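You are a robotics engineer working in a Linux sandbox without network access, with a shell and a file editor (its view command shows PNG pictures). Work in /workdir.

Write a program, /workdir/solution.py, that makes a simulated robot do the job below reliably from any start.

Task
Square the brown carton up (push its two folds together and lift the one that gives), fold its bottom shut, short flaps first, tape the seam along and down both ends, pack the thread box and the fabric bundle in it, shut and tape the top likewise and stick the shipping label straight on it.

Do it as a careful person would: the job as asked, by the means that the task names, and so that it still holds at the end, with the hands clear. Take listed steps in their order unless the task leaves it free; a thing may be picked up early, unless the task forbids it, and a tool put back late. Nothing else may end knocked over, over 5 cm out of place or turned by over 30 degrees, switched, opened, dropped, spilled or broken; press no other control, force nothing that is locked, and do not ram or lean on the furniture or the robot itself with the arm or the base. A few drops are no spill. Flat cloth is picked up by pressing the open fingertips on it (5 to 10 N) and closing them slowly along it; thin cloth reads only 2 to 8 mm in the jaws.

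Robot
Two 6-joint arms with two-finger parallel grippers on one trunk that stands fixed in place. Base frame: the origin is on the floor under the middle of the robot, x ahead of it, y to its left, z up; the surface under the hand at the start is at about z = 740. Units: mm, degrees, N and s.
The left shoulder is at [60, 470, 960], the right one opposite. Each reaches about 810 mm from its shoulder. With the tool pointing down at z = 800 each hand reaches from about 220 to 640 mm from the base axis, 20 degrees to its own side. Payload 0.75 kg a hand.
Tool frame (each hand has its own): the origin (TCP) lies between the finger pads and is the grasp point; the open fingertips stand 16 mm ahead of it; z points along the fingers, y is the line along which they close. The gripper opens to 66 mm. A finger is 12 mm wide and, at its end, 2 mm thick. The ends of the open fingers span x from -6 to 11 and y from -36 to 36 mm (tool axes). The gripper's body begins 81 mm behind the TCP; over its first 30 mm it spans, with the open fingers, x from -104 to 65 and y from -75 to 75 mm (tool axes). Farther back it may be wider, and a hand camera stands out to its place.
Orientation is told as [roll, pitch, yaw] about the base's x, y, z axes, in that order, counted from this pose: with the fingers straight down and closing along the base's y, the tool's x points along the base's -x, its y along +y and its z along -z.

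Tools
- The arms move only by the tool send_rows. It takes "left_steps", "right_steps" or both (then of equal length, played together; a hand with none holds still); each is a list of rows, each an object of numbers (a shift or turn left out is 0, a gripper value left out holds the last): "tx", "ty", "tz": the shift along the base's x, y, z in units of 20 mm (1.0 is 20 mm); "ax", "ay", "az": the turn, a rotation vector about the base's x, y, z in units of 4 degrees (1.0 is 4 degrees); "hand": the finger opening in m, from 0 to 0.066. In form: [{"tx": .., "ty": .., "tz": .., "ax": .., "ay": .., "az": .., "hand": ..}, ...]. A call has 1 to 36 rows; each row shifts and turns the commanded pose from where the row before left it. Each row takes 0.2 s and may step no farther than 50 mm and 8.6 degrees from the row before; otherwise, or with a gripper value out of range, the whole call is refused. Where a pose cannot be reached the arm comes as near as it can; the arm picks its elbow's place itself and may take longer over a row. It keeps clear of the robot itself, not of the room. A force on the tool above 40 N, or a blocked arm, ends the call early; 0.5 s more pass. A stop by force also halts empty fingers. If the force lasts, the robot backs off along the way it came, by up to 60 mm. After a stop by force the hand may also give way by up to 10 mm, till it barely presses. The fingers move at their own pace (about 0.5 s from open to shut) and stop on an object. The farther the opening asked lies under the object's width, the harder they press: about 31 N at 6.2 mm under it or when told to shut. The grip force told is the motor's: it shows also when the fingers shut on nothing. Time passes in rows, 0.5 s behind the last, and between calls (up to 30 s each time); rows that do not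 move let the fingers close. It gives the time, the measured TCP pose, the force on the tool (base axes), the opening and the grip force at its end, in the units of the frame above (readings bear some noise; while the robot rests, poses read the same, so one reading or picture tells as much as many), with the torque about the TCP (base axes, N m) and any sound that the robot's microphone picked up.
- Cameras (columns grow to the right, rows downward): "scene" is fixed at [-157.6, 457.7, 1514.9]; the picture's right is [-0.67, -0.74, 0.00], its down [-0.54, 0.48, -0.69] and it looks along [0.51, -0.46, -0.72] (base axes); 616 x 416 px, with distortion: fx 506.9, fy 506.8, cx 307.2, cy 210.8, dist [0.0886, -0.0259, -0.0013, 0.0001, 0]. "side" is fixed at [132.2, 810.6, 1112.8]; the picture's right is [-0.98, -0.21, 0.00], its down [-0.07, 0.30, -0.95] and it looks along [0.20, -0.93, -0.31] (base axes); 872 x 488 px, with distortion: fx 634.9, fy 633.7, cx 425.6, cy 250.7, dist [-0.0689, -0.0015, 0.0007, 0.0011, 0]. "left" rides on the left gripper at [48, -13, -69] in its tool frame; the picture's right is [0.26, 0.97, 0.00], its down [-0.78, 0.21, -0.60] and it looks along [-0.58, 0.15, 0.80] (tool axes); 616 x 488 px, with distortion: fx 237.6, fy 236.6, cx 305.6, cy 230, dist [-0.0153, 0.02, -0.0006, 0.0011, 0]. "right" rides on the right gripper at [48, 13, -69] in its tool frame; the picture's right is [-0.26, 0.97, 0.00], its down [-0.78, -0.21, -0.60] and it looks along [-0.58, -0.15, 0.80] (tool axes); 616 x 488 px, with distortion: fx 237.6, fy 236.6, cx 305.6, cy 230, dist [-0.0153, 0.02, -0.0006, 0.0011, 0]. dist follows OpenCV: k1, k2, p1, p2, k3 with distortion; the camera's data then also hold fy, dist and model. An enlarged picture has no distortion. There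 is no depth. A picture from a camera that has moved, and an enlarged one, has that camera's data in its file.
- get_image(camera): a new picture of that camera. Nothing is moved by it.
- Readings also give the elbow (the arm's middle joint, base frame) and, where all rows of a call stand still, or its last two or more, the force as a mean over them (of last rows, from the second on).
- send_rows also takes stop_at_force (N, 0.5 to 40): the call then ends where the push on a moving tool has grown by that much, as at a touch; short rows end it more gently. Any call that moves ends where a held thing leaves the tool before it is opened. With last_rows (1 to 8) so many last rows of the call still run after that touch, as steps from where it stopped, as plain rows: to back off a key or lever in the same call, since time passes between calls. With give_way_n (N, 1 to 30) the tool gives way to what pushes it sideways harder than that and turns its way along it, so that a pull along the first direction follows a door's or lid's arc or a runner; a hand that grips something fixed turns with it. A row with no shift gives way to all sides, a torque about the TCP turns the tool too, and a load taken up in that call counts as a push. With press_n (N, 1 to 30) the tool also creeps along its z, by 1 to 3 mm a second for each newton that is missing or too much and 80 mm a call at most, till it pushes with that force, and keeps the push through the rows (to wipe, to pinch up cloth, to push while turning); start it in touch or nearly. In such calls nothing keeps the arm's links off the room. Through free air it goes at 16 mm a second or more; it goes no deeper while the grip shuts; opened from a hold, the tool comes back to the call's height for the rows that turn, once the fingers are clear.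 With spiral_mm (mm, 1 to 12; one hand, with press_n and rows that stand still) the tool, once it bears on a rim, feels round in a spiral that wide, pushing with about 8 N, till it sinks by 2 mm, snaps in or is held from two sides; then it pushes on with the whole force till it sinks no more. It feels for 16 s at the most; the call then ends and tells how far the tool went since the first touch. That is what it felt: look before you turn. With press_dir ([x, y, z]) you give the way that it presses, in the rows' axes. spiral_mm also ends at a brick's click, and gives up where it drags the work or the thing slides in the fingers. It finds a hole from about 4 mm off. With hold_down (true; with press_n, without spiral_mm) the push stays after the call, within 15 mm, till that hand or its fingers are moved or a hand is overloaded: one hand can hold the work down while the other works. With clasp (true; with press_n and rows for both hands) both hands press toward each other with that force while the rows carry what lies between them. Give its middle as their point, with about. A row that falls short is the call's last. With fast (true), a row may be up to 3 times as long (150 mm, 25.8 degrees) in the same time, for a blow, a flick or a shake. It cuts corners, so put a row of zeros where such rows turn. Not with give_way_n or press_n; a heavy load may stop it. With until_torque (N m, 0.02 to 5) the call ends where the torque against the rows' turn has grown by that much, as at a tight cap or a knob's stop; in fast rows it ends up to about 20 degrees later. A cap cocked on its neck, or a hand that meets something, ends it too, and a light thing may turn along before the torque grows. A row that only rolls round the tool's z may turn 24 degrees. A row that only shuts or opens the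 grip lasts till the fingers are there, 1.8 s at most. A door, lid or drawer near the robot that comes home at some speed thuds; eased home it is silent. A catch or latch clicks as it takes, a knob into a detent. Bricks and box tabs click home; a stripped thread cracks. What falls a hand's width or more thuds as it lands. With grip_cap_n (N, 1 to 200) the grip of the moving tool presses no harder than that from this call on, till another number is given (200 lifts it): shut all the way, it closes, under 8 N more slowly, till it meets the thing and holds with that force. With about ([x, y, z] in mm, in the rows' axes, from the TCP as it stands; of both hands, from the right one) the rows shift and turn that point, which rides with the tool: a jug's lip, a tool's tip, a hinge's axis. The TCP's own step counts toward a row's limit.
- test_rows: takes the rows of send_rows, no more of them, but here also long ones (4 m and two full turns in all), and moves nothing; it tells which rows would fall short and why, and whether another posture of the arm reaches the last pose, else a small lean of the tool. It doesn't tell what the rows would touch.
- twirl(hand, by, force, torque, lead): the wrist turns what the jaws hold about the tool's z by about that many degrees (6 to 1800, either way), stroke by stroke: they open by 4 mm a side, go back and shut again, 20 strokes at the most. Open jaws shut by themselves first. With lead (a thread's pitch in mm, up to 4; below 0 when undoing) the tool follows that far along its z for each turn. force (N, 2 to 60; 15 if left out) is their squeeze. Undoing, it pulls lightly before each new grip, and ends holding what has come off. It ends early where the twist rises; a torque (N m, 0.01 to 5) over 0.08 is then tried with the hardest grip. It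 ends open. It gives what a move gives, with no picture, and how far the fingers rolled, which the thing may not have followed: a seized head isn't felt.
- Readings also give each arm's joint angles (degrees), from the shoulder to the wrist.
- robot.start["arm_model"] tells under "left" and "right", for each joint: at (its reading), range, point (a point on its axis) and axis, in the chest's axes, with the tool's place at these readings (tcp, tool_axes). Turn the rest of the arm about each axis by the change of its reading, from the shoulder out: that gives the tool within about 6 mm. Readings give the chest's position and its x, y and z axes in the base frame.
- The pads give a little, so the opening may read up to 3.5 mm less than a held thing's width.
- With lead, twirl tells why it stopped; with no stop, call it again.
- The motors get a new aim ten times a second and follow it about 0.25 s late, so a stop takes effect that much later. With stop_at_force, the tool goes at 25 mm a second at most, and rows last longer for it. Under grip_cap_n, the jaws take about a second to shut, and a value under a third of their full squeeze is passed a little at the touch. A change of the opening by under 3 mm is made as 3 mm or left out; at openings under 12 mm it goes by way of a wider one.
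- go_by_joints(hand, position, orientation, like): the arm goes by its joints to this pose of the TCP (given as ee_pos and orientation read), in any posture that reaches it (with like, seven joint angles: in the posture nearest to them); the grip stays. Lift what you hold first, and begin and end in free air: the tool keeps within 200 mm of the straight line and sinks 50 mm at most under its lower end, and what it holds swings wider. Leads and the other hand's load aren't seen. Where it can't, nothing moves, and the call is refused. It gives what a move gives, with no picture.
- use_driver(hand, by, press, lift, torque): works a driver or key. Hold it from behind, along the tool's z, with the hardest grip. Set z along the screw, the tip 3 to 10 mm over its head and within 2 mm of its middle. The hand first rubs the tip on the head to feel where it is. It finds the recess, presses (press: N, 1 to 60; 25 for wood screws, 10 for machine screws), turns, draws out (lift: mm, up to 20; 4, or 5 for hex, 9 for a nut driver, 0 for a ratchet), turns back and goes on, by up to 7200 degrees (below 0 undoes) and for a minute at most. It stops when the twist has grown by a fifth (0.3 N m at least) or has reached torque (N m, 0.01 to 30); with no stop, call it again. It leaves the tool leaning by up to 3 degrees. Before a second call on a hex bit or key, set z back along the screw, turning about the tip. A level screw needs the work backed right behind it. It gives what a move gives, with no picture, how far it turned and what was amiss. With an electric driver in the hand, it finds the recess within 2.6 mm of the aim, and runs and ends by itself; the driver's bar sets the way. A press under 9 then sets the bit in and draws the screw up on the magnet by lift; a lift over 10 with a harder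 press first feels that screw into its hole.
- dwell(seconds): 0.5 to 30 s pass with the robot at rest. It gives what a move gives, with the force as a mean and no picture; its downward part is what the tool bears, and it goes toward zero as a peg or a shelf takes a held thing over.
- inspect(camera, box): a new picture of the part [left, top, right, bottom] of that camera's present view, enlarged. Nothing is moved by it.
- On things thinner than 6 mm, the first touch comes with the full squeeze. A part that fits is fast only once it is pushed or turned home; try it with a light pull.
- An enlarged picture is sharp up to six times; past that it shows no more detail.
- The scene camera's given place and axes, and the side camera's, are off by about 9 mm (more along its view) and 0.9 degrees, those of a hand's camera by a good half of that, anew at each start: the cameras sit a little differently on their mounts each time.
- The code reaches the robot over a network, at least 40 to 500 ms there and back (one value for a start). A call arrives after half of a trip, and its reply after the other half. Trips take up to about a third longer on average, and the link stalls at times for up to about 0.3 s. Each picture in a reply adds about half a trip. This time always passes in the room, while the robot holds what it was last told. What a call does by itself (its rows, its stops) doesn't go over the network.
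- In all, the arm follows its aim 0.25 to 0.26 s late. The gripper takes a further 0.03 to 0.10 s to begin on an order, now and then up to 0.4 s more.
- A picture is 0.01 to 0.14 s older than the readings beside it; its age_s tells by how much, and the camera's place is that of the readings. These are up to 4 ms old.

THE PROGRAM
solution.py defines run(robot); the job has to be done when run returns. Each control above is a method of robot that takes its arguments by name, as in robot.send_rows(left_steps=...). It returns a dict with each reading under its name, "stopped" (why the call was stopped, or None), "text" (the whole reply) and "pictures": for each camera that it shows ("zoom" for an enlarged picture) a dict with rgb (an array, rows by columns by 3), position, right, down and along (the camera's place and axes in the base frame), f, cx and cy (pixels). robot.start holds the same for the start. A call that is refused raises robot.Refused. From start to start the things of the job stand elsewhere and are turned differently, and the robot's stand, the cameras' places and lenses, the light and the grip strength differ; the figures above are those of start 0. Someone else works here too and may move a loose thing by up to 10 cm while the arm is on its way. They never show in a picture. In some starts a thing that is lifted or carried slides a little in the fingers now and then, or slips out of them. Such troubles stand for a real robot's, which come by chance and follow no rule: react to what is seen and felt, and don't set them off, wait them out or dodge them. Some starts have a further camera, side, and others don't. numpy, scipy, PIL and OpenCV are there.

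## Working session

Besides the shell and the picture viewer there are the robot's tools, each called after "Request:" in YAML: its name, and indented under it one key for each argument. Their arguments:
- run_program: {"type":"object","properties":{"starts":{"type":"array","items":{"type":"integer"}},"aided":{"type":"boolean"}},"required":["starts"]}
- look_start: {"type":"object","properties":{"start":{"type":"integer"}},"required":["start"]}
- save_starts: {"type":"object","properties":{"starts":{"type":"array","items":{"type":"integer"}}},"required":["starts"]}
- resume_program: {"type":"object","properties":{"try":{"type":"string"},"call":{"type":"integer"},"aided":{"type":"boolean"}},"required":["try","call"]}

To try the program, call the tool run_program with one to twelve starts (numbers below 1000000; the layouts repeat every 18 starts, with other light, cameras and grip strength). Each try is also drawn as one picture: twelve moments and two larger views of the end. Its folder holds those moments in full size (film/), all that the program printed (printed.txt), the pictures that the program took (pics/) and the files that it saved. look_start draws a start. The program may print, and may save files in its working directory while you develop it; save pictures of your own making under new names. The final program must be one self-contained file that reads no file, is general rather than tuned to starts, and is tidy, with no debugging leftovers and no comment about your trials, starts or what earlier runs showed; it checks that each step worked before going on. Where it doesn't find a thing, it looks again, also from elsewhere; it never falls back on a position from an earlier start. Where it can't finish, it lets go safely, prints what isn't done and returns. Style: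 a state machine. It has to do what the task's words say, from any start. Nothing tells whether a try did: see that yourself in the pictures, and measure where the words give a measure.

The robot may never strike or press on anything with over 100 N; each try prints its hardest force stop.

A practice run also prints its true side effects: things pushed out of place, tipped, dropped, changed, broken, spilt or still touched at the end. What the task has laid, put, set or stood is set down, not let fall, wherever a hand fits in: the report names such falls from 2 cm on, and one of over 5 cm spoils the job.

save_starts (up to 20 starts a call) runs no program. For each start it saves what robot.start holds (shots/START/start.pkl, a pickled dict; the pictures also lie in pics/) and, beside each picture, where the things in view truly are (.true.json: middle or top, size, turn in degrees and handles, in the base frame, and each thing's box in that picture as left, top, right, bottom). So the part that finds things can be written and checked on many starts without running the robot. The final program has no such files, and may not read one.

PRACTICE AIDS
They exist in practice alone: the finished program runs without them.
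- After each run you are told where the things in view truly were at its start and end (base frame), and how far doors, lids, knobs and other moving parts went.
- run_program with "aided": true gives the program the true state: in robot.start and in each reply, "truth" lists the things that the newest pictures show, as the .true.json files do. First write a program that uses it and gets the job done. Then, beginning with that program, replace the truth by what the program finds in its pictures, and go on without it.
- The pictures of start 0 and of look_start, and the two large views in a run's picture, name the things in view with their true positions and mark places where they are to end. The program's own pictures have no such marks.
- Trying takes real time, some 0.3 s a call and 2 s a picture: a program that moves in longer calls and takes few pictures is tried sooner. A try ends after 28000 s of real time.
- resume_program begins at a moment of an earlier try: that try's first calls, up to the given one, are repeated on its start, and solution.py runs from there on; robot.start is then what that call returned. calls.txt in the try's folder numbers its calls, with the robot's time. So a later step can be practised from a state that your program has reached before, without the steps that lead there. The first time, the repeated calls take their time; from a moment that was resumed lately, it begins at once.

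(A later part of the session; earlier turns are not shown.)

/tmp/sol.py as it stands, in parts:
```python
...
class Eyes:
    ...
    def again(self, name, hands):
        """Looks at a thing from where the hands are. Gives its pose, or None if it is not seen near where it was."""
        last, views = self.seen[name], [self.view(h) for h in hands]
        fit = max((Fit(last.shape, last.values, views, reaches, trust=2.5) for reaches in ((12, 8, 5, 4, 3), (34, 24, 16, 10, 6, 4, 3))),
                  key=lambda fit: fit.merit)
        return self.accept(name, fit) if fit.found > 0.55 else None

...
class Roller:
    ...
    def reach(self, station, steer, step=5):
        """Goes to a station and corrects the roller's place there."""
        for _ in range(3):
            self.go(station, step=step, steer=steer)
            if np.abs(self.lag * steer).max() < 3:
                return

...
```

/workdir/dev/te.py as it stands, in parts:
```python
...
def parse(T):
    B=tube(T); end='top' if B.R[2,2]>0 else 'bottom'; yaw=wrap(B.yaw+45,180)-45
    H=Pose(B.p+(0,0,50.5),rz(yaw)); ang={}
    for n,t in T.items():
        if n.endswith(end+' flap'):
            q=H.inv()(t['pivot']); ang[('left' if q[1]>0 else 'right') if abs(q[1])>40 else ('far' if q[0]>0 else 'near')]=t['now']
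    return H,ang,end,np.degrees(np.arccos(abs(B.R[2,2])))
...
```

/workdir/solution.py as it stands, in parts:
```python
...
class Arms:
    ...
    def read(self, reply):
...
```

```bash
cd /workdir && sed -n 1610,1980p /tmp/sol.py
```

```text
    arms.carry("right", 0)
    arms.grip({"right": 50}, grip_cap_n=200)
    arms.shift({"right": -70 * level.R[:, 2] + 60 * EZ}, step=20)
    job.gun_home = None
    return look_at_carton


# ---------------------------------------------------------------- turning over and packing

def facing_away(thing, hand):
    """The frame of a thing that looks the same from both ends, with its x away from a hand's shoulder."""
    return thing @ Pose(R=rz(180 * (thing.R[:, 0] @ (thing.p - shoulder(hand)) < 0)))


def tipping(start, goal, reach, stand):
    """The way of a carton's middle while it is tipped by 90 degrees, near side up, just over the table.

    It reaches so far ahead of its middle, and stands so far under it.
    """
    way = []
    for angle in np.arange(0, 91, 7.5):
        pose = start.toward(goal, angle / 90) @ Pose(R=ry(angle))
        pose.p[2] = TABLE + reach * sin(angle) + stand * cos(angle) + 15
        way.append(pose)
    return way + [way[-1].shifted(-17 * EZ)]


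def side_flap_holds(span, height, pitch, splay):
    """Both hands' holds, from the lying carton's middle, on the two upright flaps at its near end."""
    return {h: Pose((-106, SIDE[h] * (span + CARD / 2), height), axes((cos(pitch), 0, -sin(pitch)), x=-EZ))
            .turned(-SIDE[h] * splay * EZ, vec(-HEIGHT / 2, SIDE[h] * span, 0)) for h in HANDS}


def stand_up(job, holds, reach, stand, goal):
    """Stands the lying carton up on its far end."""
    arms = job.arms

    def middle():
        return flat_pose(*job.box.p[:2], job.box.yaw, TABLE + stand)

    def astride(hand, back=0.0):
        return middle() @ holds[hand].shifted(-SIDE[hand] * 9 * EY) @ Pose(-back * EZ)

    job.approach("carton", lambda: {h: astride(h, 55) for h in HANDS})
    lying = middle()
    job.must(arms.move({h: [astride(h), lying @ holds[h]] for h in HANDS}, step=10), "met something at the flaps")
    arms.grip(dict.fromkeys(HANDS, 0), rows=5)
    job.must(min(arms.opening.values()) > 1, "missed a flap")
    job.must(arms.move({h: [pose @ holds[h] for pose in tipping(lying, goal, reach, stand)] for h in HANDS}, step=14, spin=4),
             "could not stand the carton up")
    arms.grip(dict.fromkeys(HANDS, 50))
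    arms.shift({h: 50 * EZ + goal.R @ (-15, 10 * SIDE[h], 0) for h in HANDS})


def turn_over(job):
    """Clasps the carton between the open hands and lays it on its far end."""
    arms = job.arms

    def middle():
        return job.box.shifted(-HEIGHT / 2 * EZ)

    def slanted(hand, slant):
        side = SIDE[hand]
        return tool((-42, side * (HALF[1] + CARD), 4),
                    axes((sin(slant), -side * cos(slant), 0), x=-vec(cos(slant), side * sin(slant), 0)))

    first = {h: easiest(h, [middle()], [slanted(h, s) for s in slants]) for h, slants in (("left", (28, 20, 36)), ("right", (10, 3, -4, 18)))}
    last = {"left": slanted("left", 28), "right": slanted("right", 20)}

    def clasp(hand, share, gap=0.0, push=0.0):
        pose = way[round(share * (len(way) - 1))] if share else middle()
        outward = SIDE[hand] * pose.R[:, 1]
        return (pose @ first[hand].toward(last[hand], share)).shifted(gap * outward).pushing(-push * outward)

    job.approach("carton", lambda: {h: clasp(h, 0, 35) for h in HANDS}, dict.fromkeys(HANDS, 56))
    job.stances = ("bottom", "tipped")
    way = [pose.shifted(3 * EZ) for pose in tipping(middle(), flat_pose(450, -30, -3), HALF[0] + CARD, HEIGHT / 2 + FLAP)]
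    way[-1] = way[-2].shifted(-20 * EZ)
    job.must(arms.move({h: [clasp(h, 0), clasp(h, 0, push=9)] for h in HANDS}, step=8), "could not clasp the carton")
    job.must(arms.move({h: [clasp(h, s, push=9) for s in np.linspace(0.01, 1, len(way))] for h in HANDS}, step=12, spin=4),
             "could not tip the carton")
    arms.move({h: [clasp(h, 1), clasp(h, 1, 35)] for h in HANDS}, step=10)
    return look_at_carton


def stand_on_bottom(job):
    """Takes the tipped carton by its long flaps and stands it on its taped bottom."""
    job.stances = ("tipped", "top")
    stand_up(job, side_flap_holds(HALF[1], 12, 20, 17), HEIGHT / 2 + CARD, HALF[0] + CARD, flat_pose(402, -30, -4))
    return look_at_carton


GOODS = {"thread box": ("left", vec(125, 52, 44)), "fabric bundle": ("right", vec(130, 54, 38))}


def still_to_pack(job):
    """The goods that are not in the carton: what was taken there counts once it has been seen in it."""
    job.packed |= {name for name in job.taken if job.eyes.shows_inside(name)}
    return [name for name in GOODS if name not in job.packed]


def pack(job):
    """Lays the next of the goods into the carton, lengthwise against the wall across from the hand."""
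    arms = job.arms
    name = still_to_pack(job)[0]
    hand, size = GOODS[name]
    side = SIDE[hand]
    hold = tool((0, 0, size[2] - 21), leaning(-EX, 12, -EX))

    def grip(height):
        return {hand: (facing_away(job.eyes.pose(name), hand) @ hold).shifted(height * EZ)}

    def inside(across, height, tilt):
        """The thing's underside so far across, and its lower edge so high over the floor."""
        lift = CARD - HEIGHT + height + size[1] / 2 * sin(tilt)
        return job.box @ Pose((-3, -side * across, lift), rx(-side * tilt)) @ hold

    job.eyes.thing(name, hand)
    job.approach(name, lambda: grip(70))
    job.must(arms.move(grip(0), step=8), "met something at the " + name)
    arms.grip({hand: 0}, rows=5)
    job.must(arms.opening[hand] > 35, "missed the " + name)
    job.taken[name] = grip(0)[hand]
    arms.carry(hand, 1.0)
    job.must(arms.shift({hand: 80 * EZ}, step=14), "could not lift the " + name)
    job.find_carton([other for other in HANDS if other != hand])
    arms.travel({hand: inside(0, 195, 10)}, margin=55)
    job.must(arms.opening[hand] > 35, "lost the " + name)
    job.must(arms.move({hand: [inside(5, 95, 12), inside(42, 55, 20)]}, step=12), "could not get into the carton")
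    job.must(arms.move({hand: inside(44, 8, 20)}, step=8), "could not lay the " + name + " down")
    arms.carry(hand, 0)
    arms.grip({hand: size[1] + 10})
    arms.move({hand: [inside(32, 50, 20), inside(5, 110, 12), inside(0, 170, 10)]}, step=12)
    return look_at_carton


def put_back(job):
    """Sets goods that a hand still has down where they were taken."""
    arms = job.arms
    for name, grip in job.taken.items():
        hand, size = GOODS[name]
        if name not in job.packed and 35 < arms.opening[hand] < size[1] + 4:
            arms.shift({hand: max(TABLE + 210 - arms.at[hand].p[2], 20) * EZ}, step=14)
            arms.travel({hand: grip.shifted(70 * EZ)}, margin=55)
            arms.move({hand: grip.shifted(2 * EZ)}, step=8)
    return start_over


# ---------------------------------------------------------------- the label

LABEL = vec(114, 76)  # its frame has its origin in its middle and x from the end that stands out of the feeder
PINCH = 14.0          # so much of it is between the fingers


def label_hold(slant, camera):
    """The left tool in the label's frame: the fingers over and under its free end."""
    ahead = rz(slant) @ (cos(25), 0, -sin(25))
    return tool((PINCH - LABEL[0] / 2, 0, 0), axes(ahead, x=camera * rz(slant) @ EY))


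def label_place(box):
    return box @ Pose((0, 30, CARD))


def lowering(box, hold, angle):
    """The left hand's pose while the label, stuck at its far end, rises to the fingers at this angle.

    A label that is held at a slant turns as it comes down, by a fifth of that slant.
    """
    place, free = label_place(box) @ Pose(R=rz(-heading(hold.R[:, 2]) / 5)), LABEL[0] - PINCH
    return (place @ hold).shifted(place.R @ (free * (1 - cos(angle)), 0, free * sin(angle) + 2))


def next_when_sealed(job):
    """The state that follows for the packed and taped carton; None when the job is done."""
    job.label = job.eyes.stuck_label()
    if not job.label:
        return shift_carton if astray(job.box, 50, 18) else take_label
    return None if job.wiped else wipe_label


def take_label(job):
    """Pinches the end of the label that stands out and draws it off the feeder."""
    arms = job.arms

    def grip(hold, along=0.0, up=0.0):
        label = facing_away(job.eyes.pose("label"), "left")
        return (label @ hold).shifted(label.R @ (along, 0, up))

    def merit(hold):
        poses = [grip(hold, -45, 70), grip(hold), grip(hold, -100, 31), lowering(job.box, hold, 5)]
        poses += line(grip(hold, -100, 140), lowering(job.box, hold, 42).shifted(30 * EZ), 12)
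        return min(25, *(ease("left", pose) for pose in poses)) - abs(heading(hold.R[:, 2])) / 3

    job.eyes.thing("label", "left")
    hold = job.label_hold = max((label_hold(slant, camera) for slant in range(-30, 31, 10) for camera in (1, -1)), key=merit)
    job.approach("label", lambda: {"left": grip(hold, -45, 70)}, {"left": 36})
    job.must(arms.move({"left": grip(hold, -35, 5)}, step=12), "met something at the label")
    arms.settle(["left"])
    job.must(arms.move({"left": grip(hold)}, step=6), "met something at the label")
    arms.grip({"left": 0})
    job.must(arms.move({"left": [grip(hold, -50, 6), grip(hold, -100, 31)]}, step=7), "could not draw the label off")
    return lift_label


def lift_label(job):
    """Lifts the label, which hangs from the fingers, higher than the carton."""
    arms = job.arms
    arms.shift({"left": max(job.box.p[2] + 120 - arms.tip("left")[2], 15) * EZ})
    arms.settle(["left"])
    return carry_label


def carry_label(job):
    """Brings the label over its place."""
    job.find_carton(["right"])
    job.must(job.arms.move({"left": lowering(job.box, job.label_hold, 42).shifted(30 * EZ)}), "could not carry the label")
    job.arms.settle(["left"])
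    return lay_label


def label_finger(label, x, y=0.0, height=0.0, push=0.0):
    """The right hand's shut fingers on the label."""
    return (label @ tool((x, y, height), leaning(-EY, 28, -EY))).pushing(-push * EZ)


def lay_label(job):
    """Lays the label down from its far end, and holds it there while the left fingers leave it."""
    arms, place = job.arms, label_place(job.box)
    way = [lowering(job.box, job.label_hold, angle) for angle in (42, 34, 26, 18, 11, 5)]
    job.must(arms.move({"left": way}, step=7), "could not lay the label down")
    arms.travel({"right": label_finger(place, 40, 0, 30)}, grips={"right": 0})
    dabs = [(40, 0, 0), (40, 0, 0, 7), (40, 0, 14), (5, 0, 16), (5, 0, 0), (5, 0, 0, 7)]
    job.must(arms.move({"right": [label_finger(place, *spot) for spot in dabs]}, step=8), "could not press the label")
    arms.move({"left": way[-1].shifted(7 * EZ)}, rows=4, grips={"left": 14})
    arms.shift({"left": place.R @ (-35, 0, 3)}, step=5)
    arms.shift({"left": place.R @ (-40, 70, 70)})
    arms.move({"right": label_finger(place, 5, 0, 60)}, step=12)
    return look_at_carton


def wipe_label(job):
    """Strokes the label down from its middle to its ends and corners, while the left hand holds the carton."""
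    arms = job.arms
    label = job.label @ Pose(R=rz(180 * (job.label.R[:, 0] @ job.box.R[:, 0] < 0)))
    holding = job.box @ tool((-90, 50, CARD), leaning(rz(30) @ EY, 50, -rz(30) @ EY))
    arms.travel({"left": holding.shifted(30 * EZ), "right": label_finger(label, 10, 0, 30)}, grips=dict.fromkeys(HANDS, 0))
    job.must(arms.move({"left": [holding, holding.pushing(-17 * EZ)]}, step=8), "could not hold the carton")
    strokes = []
    for x, y in ((-50, 0), (54, 0), (-50, 27), (-50, -27), (54, -27), (54, 27)):
        strokes += [label_finger(label, *spot) for spot in ((0, y / 3, 14), (0, y / 3, 0, 6), (x / 4, y, 0, 6), (x, y, 0, 6), (x, y, 14))]
    job.must(arms.move({"right": strokes}, step=14), "could not wipe the label on")
    arms.move({"left": holding.shifted((-30, 70, 70)), "right": arms.aim["right"].shifted((0, -80, 70))})
    job.wiped = True
    return look_at_carton


# ---------------------------------------------------------------- the state machine

def look_at_carton(job):
    """Sees how far the job has got."""
    stance = job.find_carton()
    if stance == "lying":
        return next_when_lying(job)
    if stance == "tipped":
        return stand_on_bottom
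    job.end = stance
    return next_when_standing(job)


def start_over(job):
    """Opens the fingers, draws the hands back along them and lifts them clear."""
    arms = job.arms
    for hand in HANDS:
        arms.carry(hand, 0)
    arms.move({h: Pose(arms.at[h].p, arms.at[h].R) for h in HANDS}, rows=4,
              grips={h: arms.opening[h] + 30 for h in HANDS}, grip_cap_n=200)
    for _ in range(2):
        if arms.shift({h: (-45 * arms.at[h].R[:, 2] + 30 * EZ) * (arms.tip(h)[2] < TABLE + 280) for h in HANDS}, step=12):
            break
    arms.settle(HANDS)
    return look_at_carton


# The state that follows a trouble in a state, if not start_over: what a hand holds is first set down.
AFTER_TROUBLE = {**dict.fromkeys((take_gun, fetch_gun, leave_seam, return_gun), lift_gun),
                 **dict.fromkeys((line_up_gun, tape_far_half, tape_near_half), leave_seam),
                 pack: put_back, carry_label: lift_label, start_over: look_at_carton}
PATIENCE = {look_at_carton: 60, start_over: 30, snap_open: 12, place_flat: 12}  # how often a state is tried for an end of the carton, if not 7 times


class Job:
    """What the states share."""

    def __init__(self, robot):
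        self.robot, self.arms = robot, Arms(robot)
        self.eyes = Eyes(robot, self.arms)
        self.stances, self.end, self.retries = ("lying",), "bottom", 0
        self.splayed, self.sealed, self.packed = set(), set(), set()
        self.strip_sounded_right, self.taken = {}, {}
        self.opening_place = self.gun_home = self.roller = self.label_hold = self.label = self.lost = None
        self.gun_hold, self.wiped = gun_hold(), False

    @property
    def box(self):
        return self.eyes.pose("carton")

    @property
    def wall(self):
        return max(self.eyes.seen["carton"].values[3], 0)

    @property
    def flaps(self):
        return dict(zip(FLAPS, self.eyes.seen["carton"].values[4:]))

    @staticmethod
    def must(worked, otherwise):
        if not worked:
            raise Trouble(otherwise)

    def find_carton(self, hands=HANDS):
        """Looks for the carton with these hands' cameras, and tells its stance."""
        possible = ("bottom", "tipped", "top") if "bottom" in self.sealed else ("lying", "bottom")
        self.stances = (self.eyes.carton(self.stances, possible, hands),)
        return self.stances[0]

    def undone(self):
        steps = {"the bottom is not shut and taped": "bottom" in self.sealed,
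                 **{"the %s is not packed" % name: name in self.packed for name in GOODS},
                 "the top is not shut and taped": "top" in self.sealed,
                 "the tape gun is not back in its place": not self.gun_home,
                 "the label is not stuck on": self.label and self.wiped,
                 "the label is not straight": not self.label or abs(wrap(self.label.yaw - self.box.yaw, 180)) < 10}
        return [step for step, done in steps.items() if not done]

    def approach(self, name, places, grips=None):
        """Takes the open hands to their places() near a thing, and looks at it again from there. Gives its pose.

        A thing that can't be seen from there is looked for anew, and trusted if that finds it where it was.
        """
        for _ in range(3):
            before, hands = self.eyes.pose(name), list(places())
            self.arms.travel(places(), dict.fromkeys(hands, WIDE))
            if not self.eyes.again(name, hands):
                lost, self.lost = self.lost, before
                self.must(lost and lost.gap(before)[0] < 12, "the %s is no longer where it was" % name)
            if max(before.gap(self.eyes.pose(name)) / vec(18, 6)) < 1:
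                self.must(self.arms.move(places(), rows=3, grips=grips), "met something near the " + name)
                self.arms.settle(hands)
                return self.eyes.pose(name)
        raise Trouble("the %s does not keep still" % name)


def run(robot):
    job, state, visits, troubles, given_up = Job(robot), look_at_carton, Counter(), 0, False
    while state and not (given_up and state is look_at_carton):
        job.retries = visits[state, job.end]
        visits[state, job.end] += 1
        try:
            if job.retries >= PATIENCE.get(state, 7):
                given_up = True
                raise Trouble("tried too often")
            state = state(job)
        except (Trouble, robot.Refused, ValueError) as trouble:
            print("%s: %s" % (state.__name__, trouble))
            state, troubles = AFTER_TROUBLE.get(state, start_over), troubles + 1
            given_up = given_up or troubles > 20
    print("Not done: " + "; ".join(job.undone()) if job.undone() else "Done.")
```

```bash
cd /workdir && cat > dev/lint.py <<'E'
import ast,re,sys
src=open(sys.argv[1] if len(sys.argv)>1 else '/workdir/solution.py').read()
t=ast.parse(src)
defs=set()
for n in ast.walk(t):
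    if isinstance(n,(ast.FunctionDef,ast.ClassDef)): defs.add(n.name)
    if isinstance(n,ast.Name) and isinstance(n.ctx,ast.Store): defs.add(n.id)
    if isinstance(n,ast.Attribute) and isinstance(n.ctx,ast.Store): defs.add(n.attr)
    if isinstance(n,ast.alias): defs.add(n.asname or n.name)
loads=set()
for n in ast.walk(t):
    if isinstance(n,ast.Name) and isinstance(n.ctx,ast.Load): loads.add(n.id)
    if isinstance(n,ast.Attribute) and isinstance(n.ctx,ast.Load): loads.add(n.attr)
print('never read:',sorted(defs-loads))
for f in ast.walk(t):
    if isinstance(f,ast.FunctionDef):
        st={n.id for n in ast.walk(f) if isinstance(n,ast.Name) and isinstance(n.ctx,ast.Store)}|{a.arg for a in f.args.args}
        ld={n.id for n in ast.walk(f) if isinstance(n,ast.Name) and isinstance(n.ctx,ast.Load)}
        u=st-ld-{'_','self'}
        if u: print(f.name,'unused',u)
import builtins
print('undefined:',sorted(n for n in {x.id for x in ast.walk(t) if isinstance(x,ast.Name)} - defs - set(dir(builtins)) - {a.arg for x in ast.walk(t) if isinstance(x,ast.arguments) for a in x.args+x.kwonlyargs+[y for y in (x.vararg,x.kwarg) if y]}))
print('long:',[(i+1,len(l)) for i,l in enumerate(src.split('\n')) if len(l)>130])
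E
python3 dev/lint.py
```

```text
never read: ['_', '__call__', '__init__', '__matmul__', 'run', 'score']
candidates unused {'score'}
leave_seam unused {'z'}
thing unused {'attempt'}
undefined: ['trouble']
long: [(701, 132), (703, 147), (734, 132), (778, 133), (846, 136), (950, 137), (998, 132), (1005, 139), (1079, 145), (1122, 137), (1127, 134), (1203, 132), (1228, 138), (1279, 134), (1314, 134), (1444, 136), (1676, 142), (1860, 138), (1898, 149)]
```

Request:
run_program:
  starts: [198,199,200,201,202,203]

```text
start 198: the program ran to its end; ended at 1046 s after 513 calls; force stops 0; side effects: none; picture: runs/090_start198/film.png
truly, at the start (base frame, mm): brown carton middle [345.0, 10.0, 742.0], turned -90.0 degrees; thread box middle [261.0, 295.0, 762.0], turned -78.0 degrees; brown carton inside top [300.0, 10.0, 818.0], turned -90.0 degrees; fabric bundle middle [465.0, -490.0, 759.0], turned 2.0 degrees; shipping label middle [485.0, 275.0, 815.0], turned -90.0 degrees; brown carton back bottom flap middle [256.0, -140.0, 751.0], turned to 0.0 degrees (shut 90.0, open 0.0); brown carton back wall middle [345.0, -140.0, 751.0], turned to 178.0 degrees (shut 90.0, open 0.0); brown carton front bottom flap middle [256.0, 10.0, 742.0], turned to 0.0 degrees (shut 90.0, open 0.0); brown carton left bottom flap middle [260.0, 40.0, 748.0], turned to 0.0 degrees (shut 90.0, open 0.0); brown carton left wall middle [345.0, 40.0, 748.0], turned to 2.0 degrees (shut 90.0, open 0.0); brown carton back top flap middle [434.0, -140.0, 751.0], turned to 0.0 degrees (shut 90.0, open 0.0); brown carton front top flap middle [434.0, 10.0, 742.0], turned to 0.0 degrees (shut 90.0, open 0.0); brown carton left top flap middle [430.0, 40.0, 748.0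], turned to 0.0 degrees (shut 90.0, open 0.0); label feeder middle [511.0, 275.0, 777.0], turned -90.0 degrees; red tape gun middle [374.0, -366.0, 769.0], turned 10.0 degrees
truly, at the end (base frame, mm): brown carton middle [407.0, -120.0, 792.0], turned 165.0 degrees; thread box middle [411.0, -90.0, 769.0], turned -14.0 degrees; brown carton inside top [427.0, -46.0, 748.0], turned 165.0 degrees; fabric bundle middle [438.0, -7.0, 766.0], turned -15.0 degrees; shipping label middle [443.0, -26.0, 845.0], turned -106.0 degrees; brown carton right top flap middle [363.0, -30.0, 839.0], turned to 90.0 degrees (shut 90.0, open 0.0); brown carton front top flap middle [417.0, -83.0, 843.0], turned to 90.2 degrees (shut 90.0, open 0.0); brown carton back top flap middle [442.0, -10.0, 843.0], turned to 90.3 degrees (shut 90.0, open 0.0); brown carton right wall middle [326.0, -19.0, 792.0], turned to 91.6 degrees (shut 90.0, open 0.0); brown carton left top flap middle [496.0, -63.0, 839.0], turned to 90.0 degrees (shut 90.0, open 0.0); brown carton back wall middle [451.0, 27.0, 792.0], turned to 88.4 degrees (shut 90.0, open 0.0); brown carton front bottom flap middle [417.0, -83.0, 742.0], turned to 90.0 degrees (shut 90.0, open 0.0); brown carton left wall middle [533.0, -74.0, 792.0], turned to 91.6 degrees (shut 90.0, open 0.0); brown carton back bottom flap middle [442.0, -10.0, 742.0], turned to 90.0 degrees (shut 90.0, open 0.0); red tape gun middle [371.0, -369.0, 769.0], turned 5.0 degrees; brown carton left bottom flap middle [496.0, -63.0, 745.0], turned to 89.7 degrees (shut 90.0, open 0.0)
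truly, parts that move: brown carton back bottom flap turns from 90 (shut) to 0 (open) degrees: 0 at the start, -48.7 to 90.3 on the way, 90 at the end; brown carton back wall turns from 90 (shut) to 0 (open) degrees: 178 at the start, 45 to 178 on the way, 88.4 at the end; brown carton front bottom flap turns from 90 (shut) to 0 (open) degrees: 0 at the start, -71.1 to 90.3 on the way, 90 at the end; brown carton left bottom flap turns from 90 (shut) to 0 (open) degrees: 0 at the start, -17.5 to 133.9 on the way, 89.7 at the end; brown carton left wall turns from 90 (shut) to 0 (open) degrees: 2 at the start, 2 to 135 on the way, 91.6 at the end; brown carton back top flap turns from 90 (shut) to 0 (open) degrees: 0 at the start, -48.7 to 90.3 on the way, 90.3 at the end; brown carton front top flap turns from 90 (shut) to 0 (open) degrees: 0 at the start, -71.1 to 90.3 on the way, 90.2 at the end; brown carton left top flap turns from 90 (shut) to 0 (open) degrees: 0 at the start, 0 to 121 on the way, 90 at the end
Done.

start 199: the program ran to its end; ended at 882 s after 469 calls; force stops 0; side effects: none; picture: runs/090_start199/film.png
truly, at the start (base frame, mm): brown carton middle [485.0, -9.0, 742.0], turned -106.0 degrees; thread box middle [454.0, 324.0, 762.0], turned 162.0 degrees; brown carton inside top [442.0, 4.0, 818.0], turned -106.0 degrees; fabric bundle middle [552.0, -442.0, 759.0], turned -10.0 degrees; shipping label middle [647.0, 343.0, 815.0], turned -94.0 degrees; brown carton back bottom flap middle [357.0, -127.0, 751.0], turned to 0.0 degrees (shut 90.0, open 0.0); brown carton right bottom flap middle [353.0, -157.0, 744.0], turned to -0.0 degrees (shut 90.0, open 0.0); brown carton back wall middle [443.0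, -153.0, 751.0], turned to 178.0 degrees (shut 90.0, open 0.0); brown carton front bottom flap middle [400.0, 16.0, 742.0], turned to 0.0 degrees (shut 90.0, open 0.0); brown carton left bottom flap middle [412.0, 44.0, 748.0], turned to 0.0 degrees (shut 90.0, open 0.0); brown carton left wall middle [494.0, 20.0, 748.0], turned to 2.0 degrees (shut 90.0, open 0.0); brown carton back top flap middle [528.0, -178.0, 751.0], turned to 0.0 degrees (shut 90.0, open 0.0); brown carton front top flap middle [570.0, -34.0, 742.0], turned to 0.0 degrees (shut 90.0, open 0.0); brown carton left top flap middle [575.0, -4.0, 748.0], turned to 0.0 degrees (shut 90.0, open 0.0); red tape gun middle [596.0, -310.0, 769.0], turned 0.0 degrees
truly, at the end (base frame, mm): brown carton middle [416.0, -106.0, 792.0], turned 165.0 degrees; thread box middle [425.0, -74.0, 769.0], turned 169.0 degrees; brown carton inside top [435.0, -31.0, 748.0], turned 165.0 degrees; fabric bundle middle [441.0, 11.0, 766.0], turned -14.0 degrees; shipping label middle [451.0, -4.0, 845.0], turned -104.0 degrees; brown carton right top flap middle [370.0, -16.0, 839.0], turned to 90.0 degrees (shut 90.0, open 0.0); brown carton front top flap middle [425.0, -69.0, 843.0], turned to 90.2 degrees (shut 90.0, open 0.0); brown carton back top flap middle [449.0, 5.0, 843.0], turned to 90.3 degrees (shut 90.0, open 0.0); brown carton right wall middle [334.0, -5.0, 792.0], turned to 91.7 degrees (shut 90.0, open 0.0); brown carton left top flap middle [504.0, -48.0, 839.0], turned to 90.0 degrees (shut 90.0, open 0.0); brown carton back wall middle [459.0, 42.0, 792.0], turned to 88.3 degrees (shut 90.0, open 0.0); brown carton right bottom flap middle [370.0, -16.0, 745.0], turned to 89.7 degrees (shut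 90.0, open 0.0); brown carton front bottom flap middle [425.0, -69.0, 742.0], turned to 90.0 degrees (shut 90.0, open 0.0); brown carton left wall middle [541.0, -59.0, 792.0], turned to 91.7 degrees (shut 90.0, open 0.0); brown carton back bottom flap middle [449.0, 5.0, 742.0], turned to 90.0 degrees (shut 90.0, open 0.0)
truly, parts that move: brown carton back bottom flap turns from 90 (shut) to 0 (open) degrees: 0 at the start, -49.4 to 90.3 on the way, 90 at the end; brown carton right bottom flap turns from 90 (shut) to 0 (open) degrees: -0 at the start, -18.6 to 132.2 on the way, 89.7 at the end; brown carton back wall turns from 90 (shut) to 0 (open) degrees: 178 at the start, 45 to 178 on the way, 88.3 at the end; brown carton front bottom flap turns from 90 (shut) to 0 (open) degrees: 0 at the start, -70.6 to 90.3 on the way, 90 at the end; brown carton left bottom flap turns from 90 (shut) to 0 (open) degrees: 0 at the start, -17.4 to 132.9 on the way, 89.7 at the end; brown carton left wall turns from 90 (shut) to 0 (open) degrees: 2 at the start, 2 to 135 on the way, 91.7 at the end; brown carton back top flap turns from 90 (shut) to 0 (open) degrees: 0 at the start, -48.3 to 90.3 on the way, 90.3 at the end; brown carton front top flap turns from 90 (shut) to 0 (open) degrees: 0 at the start, -70.5 to 90.3 on the way, 90.2 at the end
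pack: the fabric bundle is no longer where it was
Done.

start 200: the program ran to its end; ended at 1280 s after 624 calls; force stops 0; side effects: none; picture: runs/090_start200/film.png
truly, at the start (base frame, mm): brown carton middle [448.0, 53.0, 742.0], turned -91.0 degrees; thread box middle [337.0, 265.0, 762.0], turned -45.0 degrees; brown carton inside top [404.0, 53.0, 818.0], turned -91.0 degrees; fabric bundle middle [489.0, -447.0, 759.0], turned 2.0 degrees; shipping label middle [485.0, 263.0, 815.0], turned -56.0 degrees; label feeder middle [507.0, 278.0, 777.0], turned -56.0 degrees; brown carton back bottom flap middle [358.0, -96.0, 751.0], turned to 0.0 degrees (shut 90.0, open 0.0); brown carton right bottom flap middle [362.0, -126.0, 744.0], turned to -0.0 degrees (shut 90.0, open 0.0); brown carton back wall middle [447.0, -97.0, 751.0], turned to 178.0 degrees (shut 90.0, open 0.0); brown carton right wall middle [447.0, -127.0, 744.0], turned to 2.0 degrees (shut 90.0, open 0.0); brown carton left wall middle [449.0, 83.0, 748.0], turned to 2.0 degrees (shut 90.0, open 0.0); brown carton left top flap middle [534.0, 82.0, 748.0], turned to 0.0 degrees (shut 90.0, open 0.0); brown carton left bottom flap middle [364.0, 84.0, 748.0], turned to 0.0 degrees (shut 90.0, open 0.0); brown carton front bottom flap middle [360.0, 54.0, 742.0], turned to 0.0 degrees (shut 90.0, open 0.0); brown carton front top flap middle [537.0, 52.0, 742.0], turned to 0.0 degrees (shut 90.0, open 0.0); brown carton back top flap middle [536.0, -98.0, 751.0], turned to 0.0 degrees (shut 90.0, open 0.0)
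truly, at the end (base frame, mm): brown carton middle [412.0, -117.0, 792.0], turned 164.0 degrees; thread box middle [426.0, -86.0, 769.0], turned -12.0 degrees; brown carton inside top [434.0, -43.0, 748.0], turned 164.0 degrees; fabric bundle middle [444.0, -1.0, 766.0], turned -17.0 degrees; shipping label middle [428.0, 220.0, 779.0], turned -56.0 degrees; brown carton right top flap middle [369.0, -26.0, 839.0], turned to 90.0 degrees (shut 90.0, open 0.0); brown carton front top flap middle [423.0, -80.0, 843.0], turned to 90.2 degrees (shut 90.0, open 0.0); brown carton back top flap middle [449.0, -7.0, 843.0], turned to 90.3 degrees (shut 90.0, open 0.0); brown carton right wall middle [333.0, -14.0, 792.0], turned to 91.6 degrees (shut 90.0, open 0.0); brown carton left top flap middle [502.0, -61.0, 839.0], turned to 90.0 degrees (shut 90.0, open 0.0); brown carton back wall middle [459.0, 30.0, 792.0], turned to 88.4 degrees (shut 90.0, open 0.0); brown carton right bottom flap middle [369.0, -26.0, 745.0], turned to 89.7 degrees (shut 90.0, open 0.0); brown carton front bottom flap middle [423.0, -80.0, 742.0], turned to 90.0 degrees (shut 90.0, open 0.0); brown carton left wall middle [538.0, -73.0, 792.0], turned to 91.6 degrees (shut 90.0, open 0.0); brown carton back bottom flap middle [449.0, -7.0, 742.0], turned to 90.0 degrees (shut 90.0, open 0.0); brown carton left bottom flap middle [502.0, -61.0, 745.0], turned to 89.7 degrees (shut 90.0, open 0.0)
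truly, parts that move: brown carton back bottom flap turns from 90 (shut) to 0 (open) degrees: 0 at the start, -49.2 to 90.4 on the way, 90 at the end; brown carton right bottom flap turns from 90 (shut) to 0 (open) degrees: -0 at the start, -17.9 to 137.8 on the way, 89.7 at the end; brown carton back wall turns from 90 (shut) to 0 (open) degrees: 178 at the start, 45 to 178 on the way, 88.4 at the end; brown carton right wall turns from 90 (shut) to 0 (open) degrees: 2 at the start, 2 to 135 on the way, 91.6 at the end; brown carton left wall turns from 90 (shut) to 0 (open) degrees: 2 at the start, 2 to 135 on the way, 91.6 at the end; brown carton left top flap turns from 90 (shut) to 0 (open) degrees: 0 at the start, 0 to 120.5 on the way, 90 at the end; brown carton left bottom flap turns from 90 (shut) to 0 (open) degrees: 0 at the start, -18.9 to 134.1 on the way, 89.7 at the end; brown carton front bottom flap turns from 90 (shut) to 0 (open) degrees: 0 at the start, -71.1 to 90.3 on the way, 90 at the end
tape_near_half: the tape did not stick to the near end
take_label: a thing slipped out of the fingers
take_label: the label is not to be seen
take_label: the label is not to be seen
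take_label: the label is not to be seen
take_label: the label is not to be seen
take_label: the label is not to be seen
take_label: the label is not to be seen
take_label: tried too often
Not done: the label is not stuck on

start 201: the program ran to its end; ended at 651 s after 356 calls; force stops 0; side effects: none; picture: runs/090_start201/film.png
truly, at the start (base frame, mm): brown carton middle [362.0, -12.0, 742.0], turned -86.0 degrees; thread box middle [416.0, 289.0, 762.0], turned -97.0 degrees; brown carton inside top [318.0, -15.0, 818.0], turned -86.0 degrees; fabric bundle middle [650.0, -484.0, 759.0], turned 5.0 degrees; shipping label middle [605.0, 284.0, 815.0], turned -114.0 degrees; brown carton back wall middle [372.0, -162.0, 751.0], turned to 178.0 degrees (shut 90.0, open 0.0); brown carton back top flap middle [460.0, -156.0, 751.0], turned to 0.0 degrees (shut 90.0, open 0.0); brown carton right wall middle [373.0, -192.0, 744.0], turned to 2.0 degrees (shut 90.0, open 0.0); brown carton right top flap middle [458.0, -186.0, 744.0], turned to -0.0 degrees (shut 90.0, open 0.0); brown carton back bottom flap middle [283.0, -167.0, 751.0], turned to 0.0 degrees (shut 90.0, open 0.0); brown carton right bottom flap middle [289.0, -197.0, 744.0], turned to -0.0 degrees (shut 90.0, open 0.0); brown carton front top flap middle [451.0, -6.0, 742.0], turned to 0.0 degrees (shut 90.0, open 0.0); brown carton left wall middle [360.0, 18.0, 748.0], turned to 2.0 degrees (shut 90.0, open 0.0); brown carton left top flap middle [445.0, 23.0, 748.0], turned to 0.0 degrees (shut 90.0, open 0.0); brown carton left bottom flap middle [275.0, 13.0, 748.0], turned to 0.0 degrees (shut 90.0, open 0.0); brown carton front bottom flap middle [273.0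, -18.0, 742.0], turned to 0.0 degrees (shut 90.0, open 0.0)
truly, at the end (base frame, mm): brown carton middle [382.0, -105.0, 792.0], turned 158.0 degrees; thread box middle [398.0, -72.0, 769.0], turned -22.0 degrees; brown carton inside top [411.0, -34.0, 748.0], turned 158.0 degrees; fabric bundle middle [735.0, -492.0, 759.0], turned 8.0 degrees; shipping label middle [605.0, 284.0, 815.0], turned -114.0 degrees; brown carton front top flap middle [374.0, -124.0, 876.0], turned to -31.7 degrees (shut 90.0, open 0.0); brown carton right top flap middle [315.0, 5.0, 877.0], turned to 0.9 degrees (shut 90.0, open 0.0); brown carton back top flap middle [451.0, 48.0, 878.0], turned to -22.7 degrees (shut 90.0, open 0.0); brown carton left top flap middle [513.0, -76.0, 877.0], turned to 0.1 degrees (shut 90.0, open 0.0); brown carton right wall middle [315.0, 5.0, 792.0], turned to 92.3 degrees (shut 90.0, open 0.0); brown carton back wall middle [446.0, 34.0, 792.0], turned to 87.7 degrees (shut 90.0, open 0.0); brown carton right bottom flap middle [350.0, -11.0, 746.0], turned to 89.8 degrees (shut 90.0, open 0.0); brown carton front bottom flap middle [396.0, -70.0, 742.0], turned to 90.2 degrees (shut 90.0, open 0.0); brown carton left wall middle [513.0, -76.0, 792.0], turned to 92.3 degrees (shut 90.0, open 0.0); brown carton back bottom flap middle [431.0, -1.0, 742.0], turned to 90.1 degrees (shut 90.0, open 0.0); brown carton left bottom flap middle [478.0, -60.0, 746.0], turned to 89.8 degrees (shut 90.0, open 0.0)
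truly, parts that move: brown carton back wall turns from 90 (shut) to 0 (open) degrees: 178 at the start, 45 to 178 on the way, 87.7 at the end; brown carton back top flap turns from 90 (shut) to 0 (open) degrees: 0 at the start, -48.8 to 2.8 on the way, -22.7 at the end; brown carton right wall turns from 90 (shut) to 0 (open) degrees: 2 at the start, 2 to 135 on the way, 92.3 at the end; brown carton right top flap turns from 90 (shut) to 0 (open) degrees: -0 at the start, -0 to 0.9 on the way, 0.9 at the end; brown carton back bottom flap turns from 90 (shut) to 0 (open) degrees: 0 at the start, -49.2 to 90.3 on the way, 90.1 at the end; brown carton right bottom flap turns from 90 (shut) to 0 (open) degrees: -0 at the start, -17.1 to 134.2 on the way, 89.8 at the end; brown carton front top flap turns from 90 (shut) to 0 (open) degrees: 0 at the start, -70.3 to 4.7 on the way, -31.7 at the end; brown carton left wall turns from 90 (shut) to 0 (open) degrees: 2 at the start, 2 to 135 on the way, 92.3 at the end
pack: missed the fabric bundle
pack: the right hand cannot get there
pack: the right hand cannot get there
pack: the right hand cannot get there
pack: the right hand cannot get there
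pack: the right hand cannot get there
pack: tried too often
Not done: the fabric bundle is not packed; the top is not shut and taped; the label is not stuck on

start 202: the program ran to its end; ended at 1004 s after 468 calls; force stops 0; side effects: none; picture: runs/090_start202/film.png
truly, at the start (base frame, mm): brown carton middle [479.0, -21.0, 742.0], turned -91.0 degrees; thread box middle [401.0, 275.0, 762.0], turned -87.0 degrees; brown carton inside top [434.0, -19.0, 818.0], turned -91.0 degrees; fabric bundle middle [572.0, -504.0, 759.0], turned 0.0 degrees; shipping label middle [614.0, 278.0, 815.0], turned -100.0 degrees; brown carton back bottom flap middle [386.0, -168.0, 751.0], turned to 0.0 degrees (shut 90.0, open 0.0); brown carton back wall middle [475.0, -170.0, 751.0], turned to 178.0 degrees (shut 90.0, open 0.0); brown carton front bottom flap middle [390.0, -18.0, 742.0], turned to 0.0 degrees (shut 90.0, open 0.0); brown carton left bottom flap middle [395.0, 12.0, 748.0], turned to 0.0 degrees (shut 90.0, open 0.0); brown carton back top flap middle [564.0, -173.0, 751.0], turned to 0.0 degrees (shut 90.0, open 0.0); brown carton left wall middle [480.0, 10.0, 748.0], turned to 2.0 degrees (shut 90.0, open 0.0); red tape gun middle [452.0, -366.0, 769.0], turned 9.0 degrees; brown carton front top flap middle [568.0, -23.0, 742.0], turned to 0.0 degrees (shut 90.0, open 0.0); brown carton left top flap middle [564.0, 7.0, 748.0], turned to 0.0 degrees (shut 90.0, open 0.0); leaflet middle [739.0, -37.0, 873.0], turned -100.0 degrees
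truly, at the end (base frame, mm): brown carton middle [410.0, -112.0, 792.0], turned 165.0 degrees; thread box middle [412.0, -79.0, 769.0], turned -14.0 degrees; brown carton inside top [429.0, -38.0, 748.0], turned 165.0 degrees; fabric bundle middle [439.0, 0.0, 766.0], turned -15.0 degrees; shipping label middle [450.0, -16.0, 845.0], turned -106.0 degrees; brown carton right top flap middle [365.0, -21.0, 839.0], turned to 90.0 degrees (shut 90.0, open 0.0); brown carton front top flap middle [419.0, -75.0, 843.0], turned to 90.1 degrees (shut 90.0, open 0.0); brown carton back top flap middle [444.0, -1.0, 843.0], turned to 90.3 degrees (shut 90.0, open 0.0); brown carton right wall middle [329.0, -10.0, 792.0], turned to 91.7 degrees (shut 90.0, open 0.0); brown carton left top flap middle [498.0, -55.0, 839.0], turned to 90.0 degrees (shut 90.0, open 0.0); brown carton back wall middle [454.0, 35.0, 792.0], turned to 88.3 degrees (shut 90.0, open 0.0); brown carton front bottom flap middle [419.0, -75.0, 742.0], turned to 90.0 degrees (shut 90.0, open 0.0); brown carton back bottom flap middle [444.0, -1.0, 742.0], turned to 90.0 degrees (shut 90.0, open 0.0); brown carton left wall middle [535.0, -66.0, 792.0], turned to 91.7 degrees (shut 90.0, open 0.0)
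truly, parts that move: brown carton back bottom flap turns from 90 (shut) to 0 (open) degrees: 0 at the start, -49.7 to 90.3 on the way, 90 at the end; brown carton back wall turns from 90 (shut) to 0 (open) degrees: 178 at the start, 45 to 178 on the way, 88.3 at the end; brown carton front bottom flap turns from 90 (shut) to 0 (open) degrees: 0 at the start, -71.2 to 90.3 on the way, 90 at the end; brown carton left bottom flap turns from 90 (shut) to 0 (open) degrees: 0 at the start, -15.9 to 136.7 on the way, 89.7 at the end; brown carton back top flap turns from 90 (shut) to 0 (open) degrees: 0 at the start, -48.1 to 90.4 on the way, 90.3 at the end; brown carton left wall turns from 90 (shut) to 0 (open) degrees: 2 at the start, 2 to 135 on the way, 91.7 at the end; brown carton front top flap turns from 90 (shut) to 0 (open) degrees: 0 at the start, -70.6 to 90.3 on the way, 90.1 at the end; brown carton left top flap turns from 90 (shut) to 0 (open) degrees: 0 at the start, 0 to 119.6 on the way, 90 at the end
Done.

start 203: the program ran to its end; ended at 848 s after 469 calls; force stops 0; side effects: none; picture: runs/090_start203/film.png
truly, at the start (base frame, mm): brown carton middle [397.0, 39.0, 742.0], turned -74.0 degrees; thread box middle [403.0, 295.0, 762.0], turned -28.0 degrees; brown carton inside top [354.0, 27.0, 818.0], turned -74.0 degrees; fabric bundle middle [568.0, -511.0, 759.0], turned -1.0 degrees; shipping label middle [677.0, 245.0, 815.0], turned -60.0 degrees; brown carton back bottom flap middle [352.0, -129.0, 751.0], turned to 0.0 degrees (shut 90.0, open 0.0); brown carton back wall middle [437.0, -106.0, 751.0], turned to 178.0 degrees (shut 90.0, open 0.0); brown carton back top flap middle [523.0, -82.0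, 751.0], turned to 0.0 degrees (shut 90.0, open 0.0); red tape gun middle [453.0, -343.0, 769.0], turned 15.0 degrees; brown carton front bottom flap middle [311.0, 15.0, 742.0], turned to 0.0 degrees (shut 90.0, open 0.0); brown carton left bottom flap middle [307.0, 45.0, 748.0], turned to 0.0 degrees (shut 90.0, open 0.0); brown carton left wall middle [389.0, 68.0, 748.0], turned to 2.0 degrees (shut 90.0, open 0.0); brown carton front top flap middle [482.0, 63.0, 742.0], turned to 0.0 degrees (shut 90.0, open 0.0); brown carton left top flap middle [470.0, 91.0, 748.0], turned to 0.0 degrees (shut 90.0, open 0.0); leaflet middle [765.0, -111.0, 873.0], turned -95.0 degrees; label feeder middle [700.0, 258.0, 777.0], turned -60.0 degrees
truly, at the end (base frame, mm): brown carton middle [417.0, -115.0, 792.0], turned 167.0 degrees; thread box middle [420.0, -83.0, 769.0], turned -11.0 degrees; brown carton inside top [435.0, -40.0, 748.0], turned 167.0 degrees; fabric bundle middle [444.0, 2.0, 766.0], turned -14.0 degrees; shipping label middle [445.0, -16.0, 845.0], turned -104.0 degrees; brown carton right top flap middle [370.0, -26.0, 839.0], turned to 90.0 degrees (shut 90.0, open 0.0); brown carton front top flap middle [426.0, -78.0, 843.0], turned to 90.1 degrees (shut 90.0, open 0.0); brown carton back top flap middle [448.0, -3.0, 843.0], turned to 90.3 degrees (shut 90.0, open 0.0); brown carton right wall middle [333.0, -16.0, 792.0], turned to 91.6 degrees (shut 90.0, open 0.0); brown carton left top flap middle [504.0, -55.0, 839.0], turned to 90.0 degrees (shut 90.0, open 0.0); brown carton back wall middle [457.0, 34.0, 792.0], turned to 88.4 degrees (shut 90.0, open 0.0); brown carton front bottom flap middle [426.0, -78.0, 742.0], turned to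 90.0 degrees (shut 90.0, open 0.0); brown carton left wall middle [541.0, -65.0, 792.0], turned to 91.6 degrees (shut 90.0, open 0.0); brown carton back bottom flap middle [448.0, -3.0, 742.0], turned to 90.0 degrees (shut 90.0, open 0.0); brown carton left bottom flap middle [504.0, -55.0, 745.0], turned to 89.7 degrees (shut 90.0, open 0.0)
truly, parts that move: brown carton back bottom flap turns from 90 (shut) to 0 (open) degrees: 0 at the start, -48.6 to 90.3 on the way, 90 at the end; brown carton back wall turns from 90 (shut) to 0 (open) degrees: 178 at the start, 45 to 178 on the way, 88.4 at the end; brown carton back top flap turns from 90 (shut) to 0 (open) degrees: 0 at the start, -48.7 to 90.3 on the way, 90.3 at the end; brown carton front bottom flap turns from 90 (shut) to 0 (open) degrees: 0 at the start, -70.3 to 90.3 on the way, 90 at the end; brown carton left bottom flap turns from 90 (shut) to 0 (open) degrees: 0 at the start, -18.4 to 133.5 on the way, 89.7 at the end; brown carton left wall turns from 90 (shut) to 0 (open) degrees: 2 at the start, 2 to 135 on the way, 91.6 at the end; brown carton front top flap turns from 90 (shut) to 0 (open) degrees: 0 at the start, -70.3 to 90.3 on the way, 90.1 at the end; brown carton left top flap turns from 90 (shut) to 0 (open) degrees: 0 at the start, 0 to 119.5 on the way, 90 at the end
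Done.
```

```bash
cd /workdir
ls runs/090_start200 runs/090_start200/film; ls runs/090_start200/pics | wc -l; grep -n "left the tool" runs/090_start200/calls.txt | head; sed -n 1,5p runs/090_start200/calls.txt | cut -c1-300
```

```text
runs/090_start200:
calls.txt
film
film.png
pics
printed.txt
solution.py

runs/090_start200/film:
00_0s.png
01_37s.png
02_91s.png
03_136s.png
04_199s.png
05_310s.png
06_434s.png
07_673s.png
08_791s.png
09_931s.png
10_1150s.png
11_1280s.png
310
1 2.8 s send_rows
2 4.0 s send_rows
3 4.4 s get_image
4 5.1 s get_image
5 9.8 s send_rows
```

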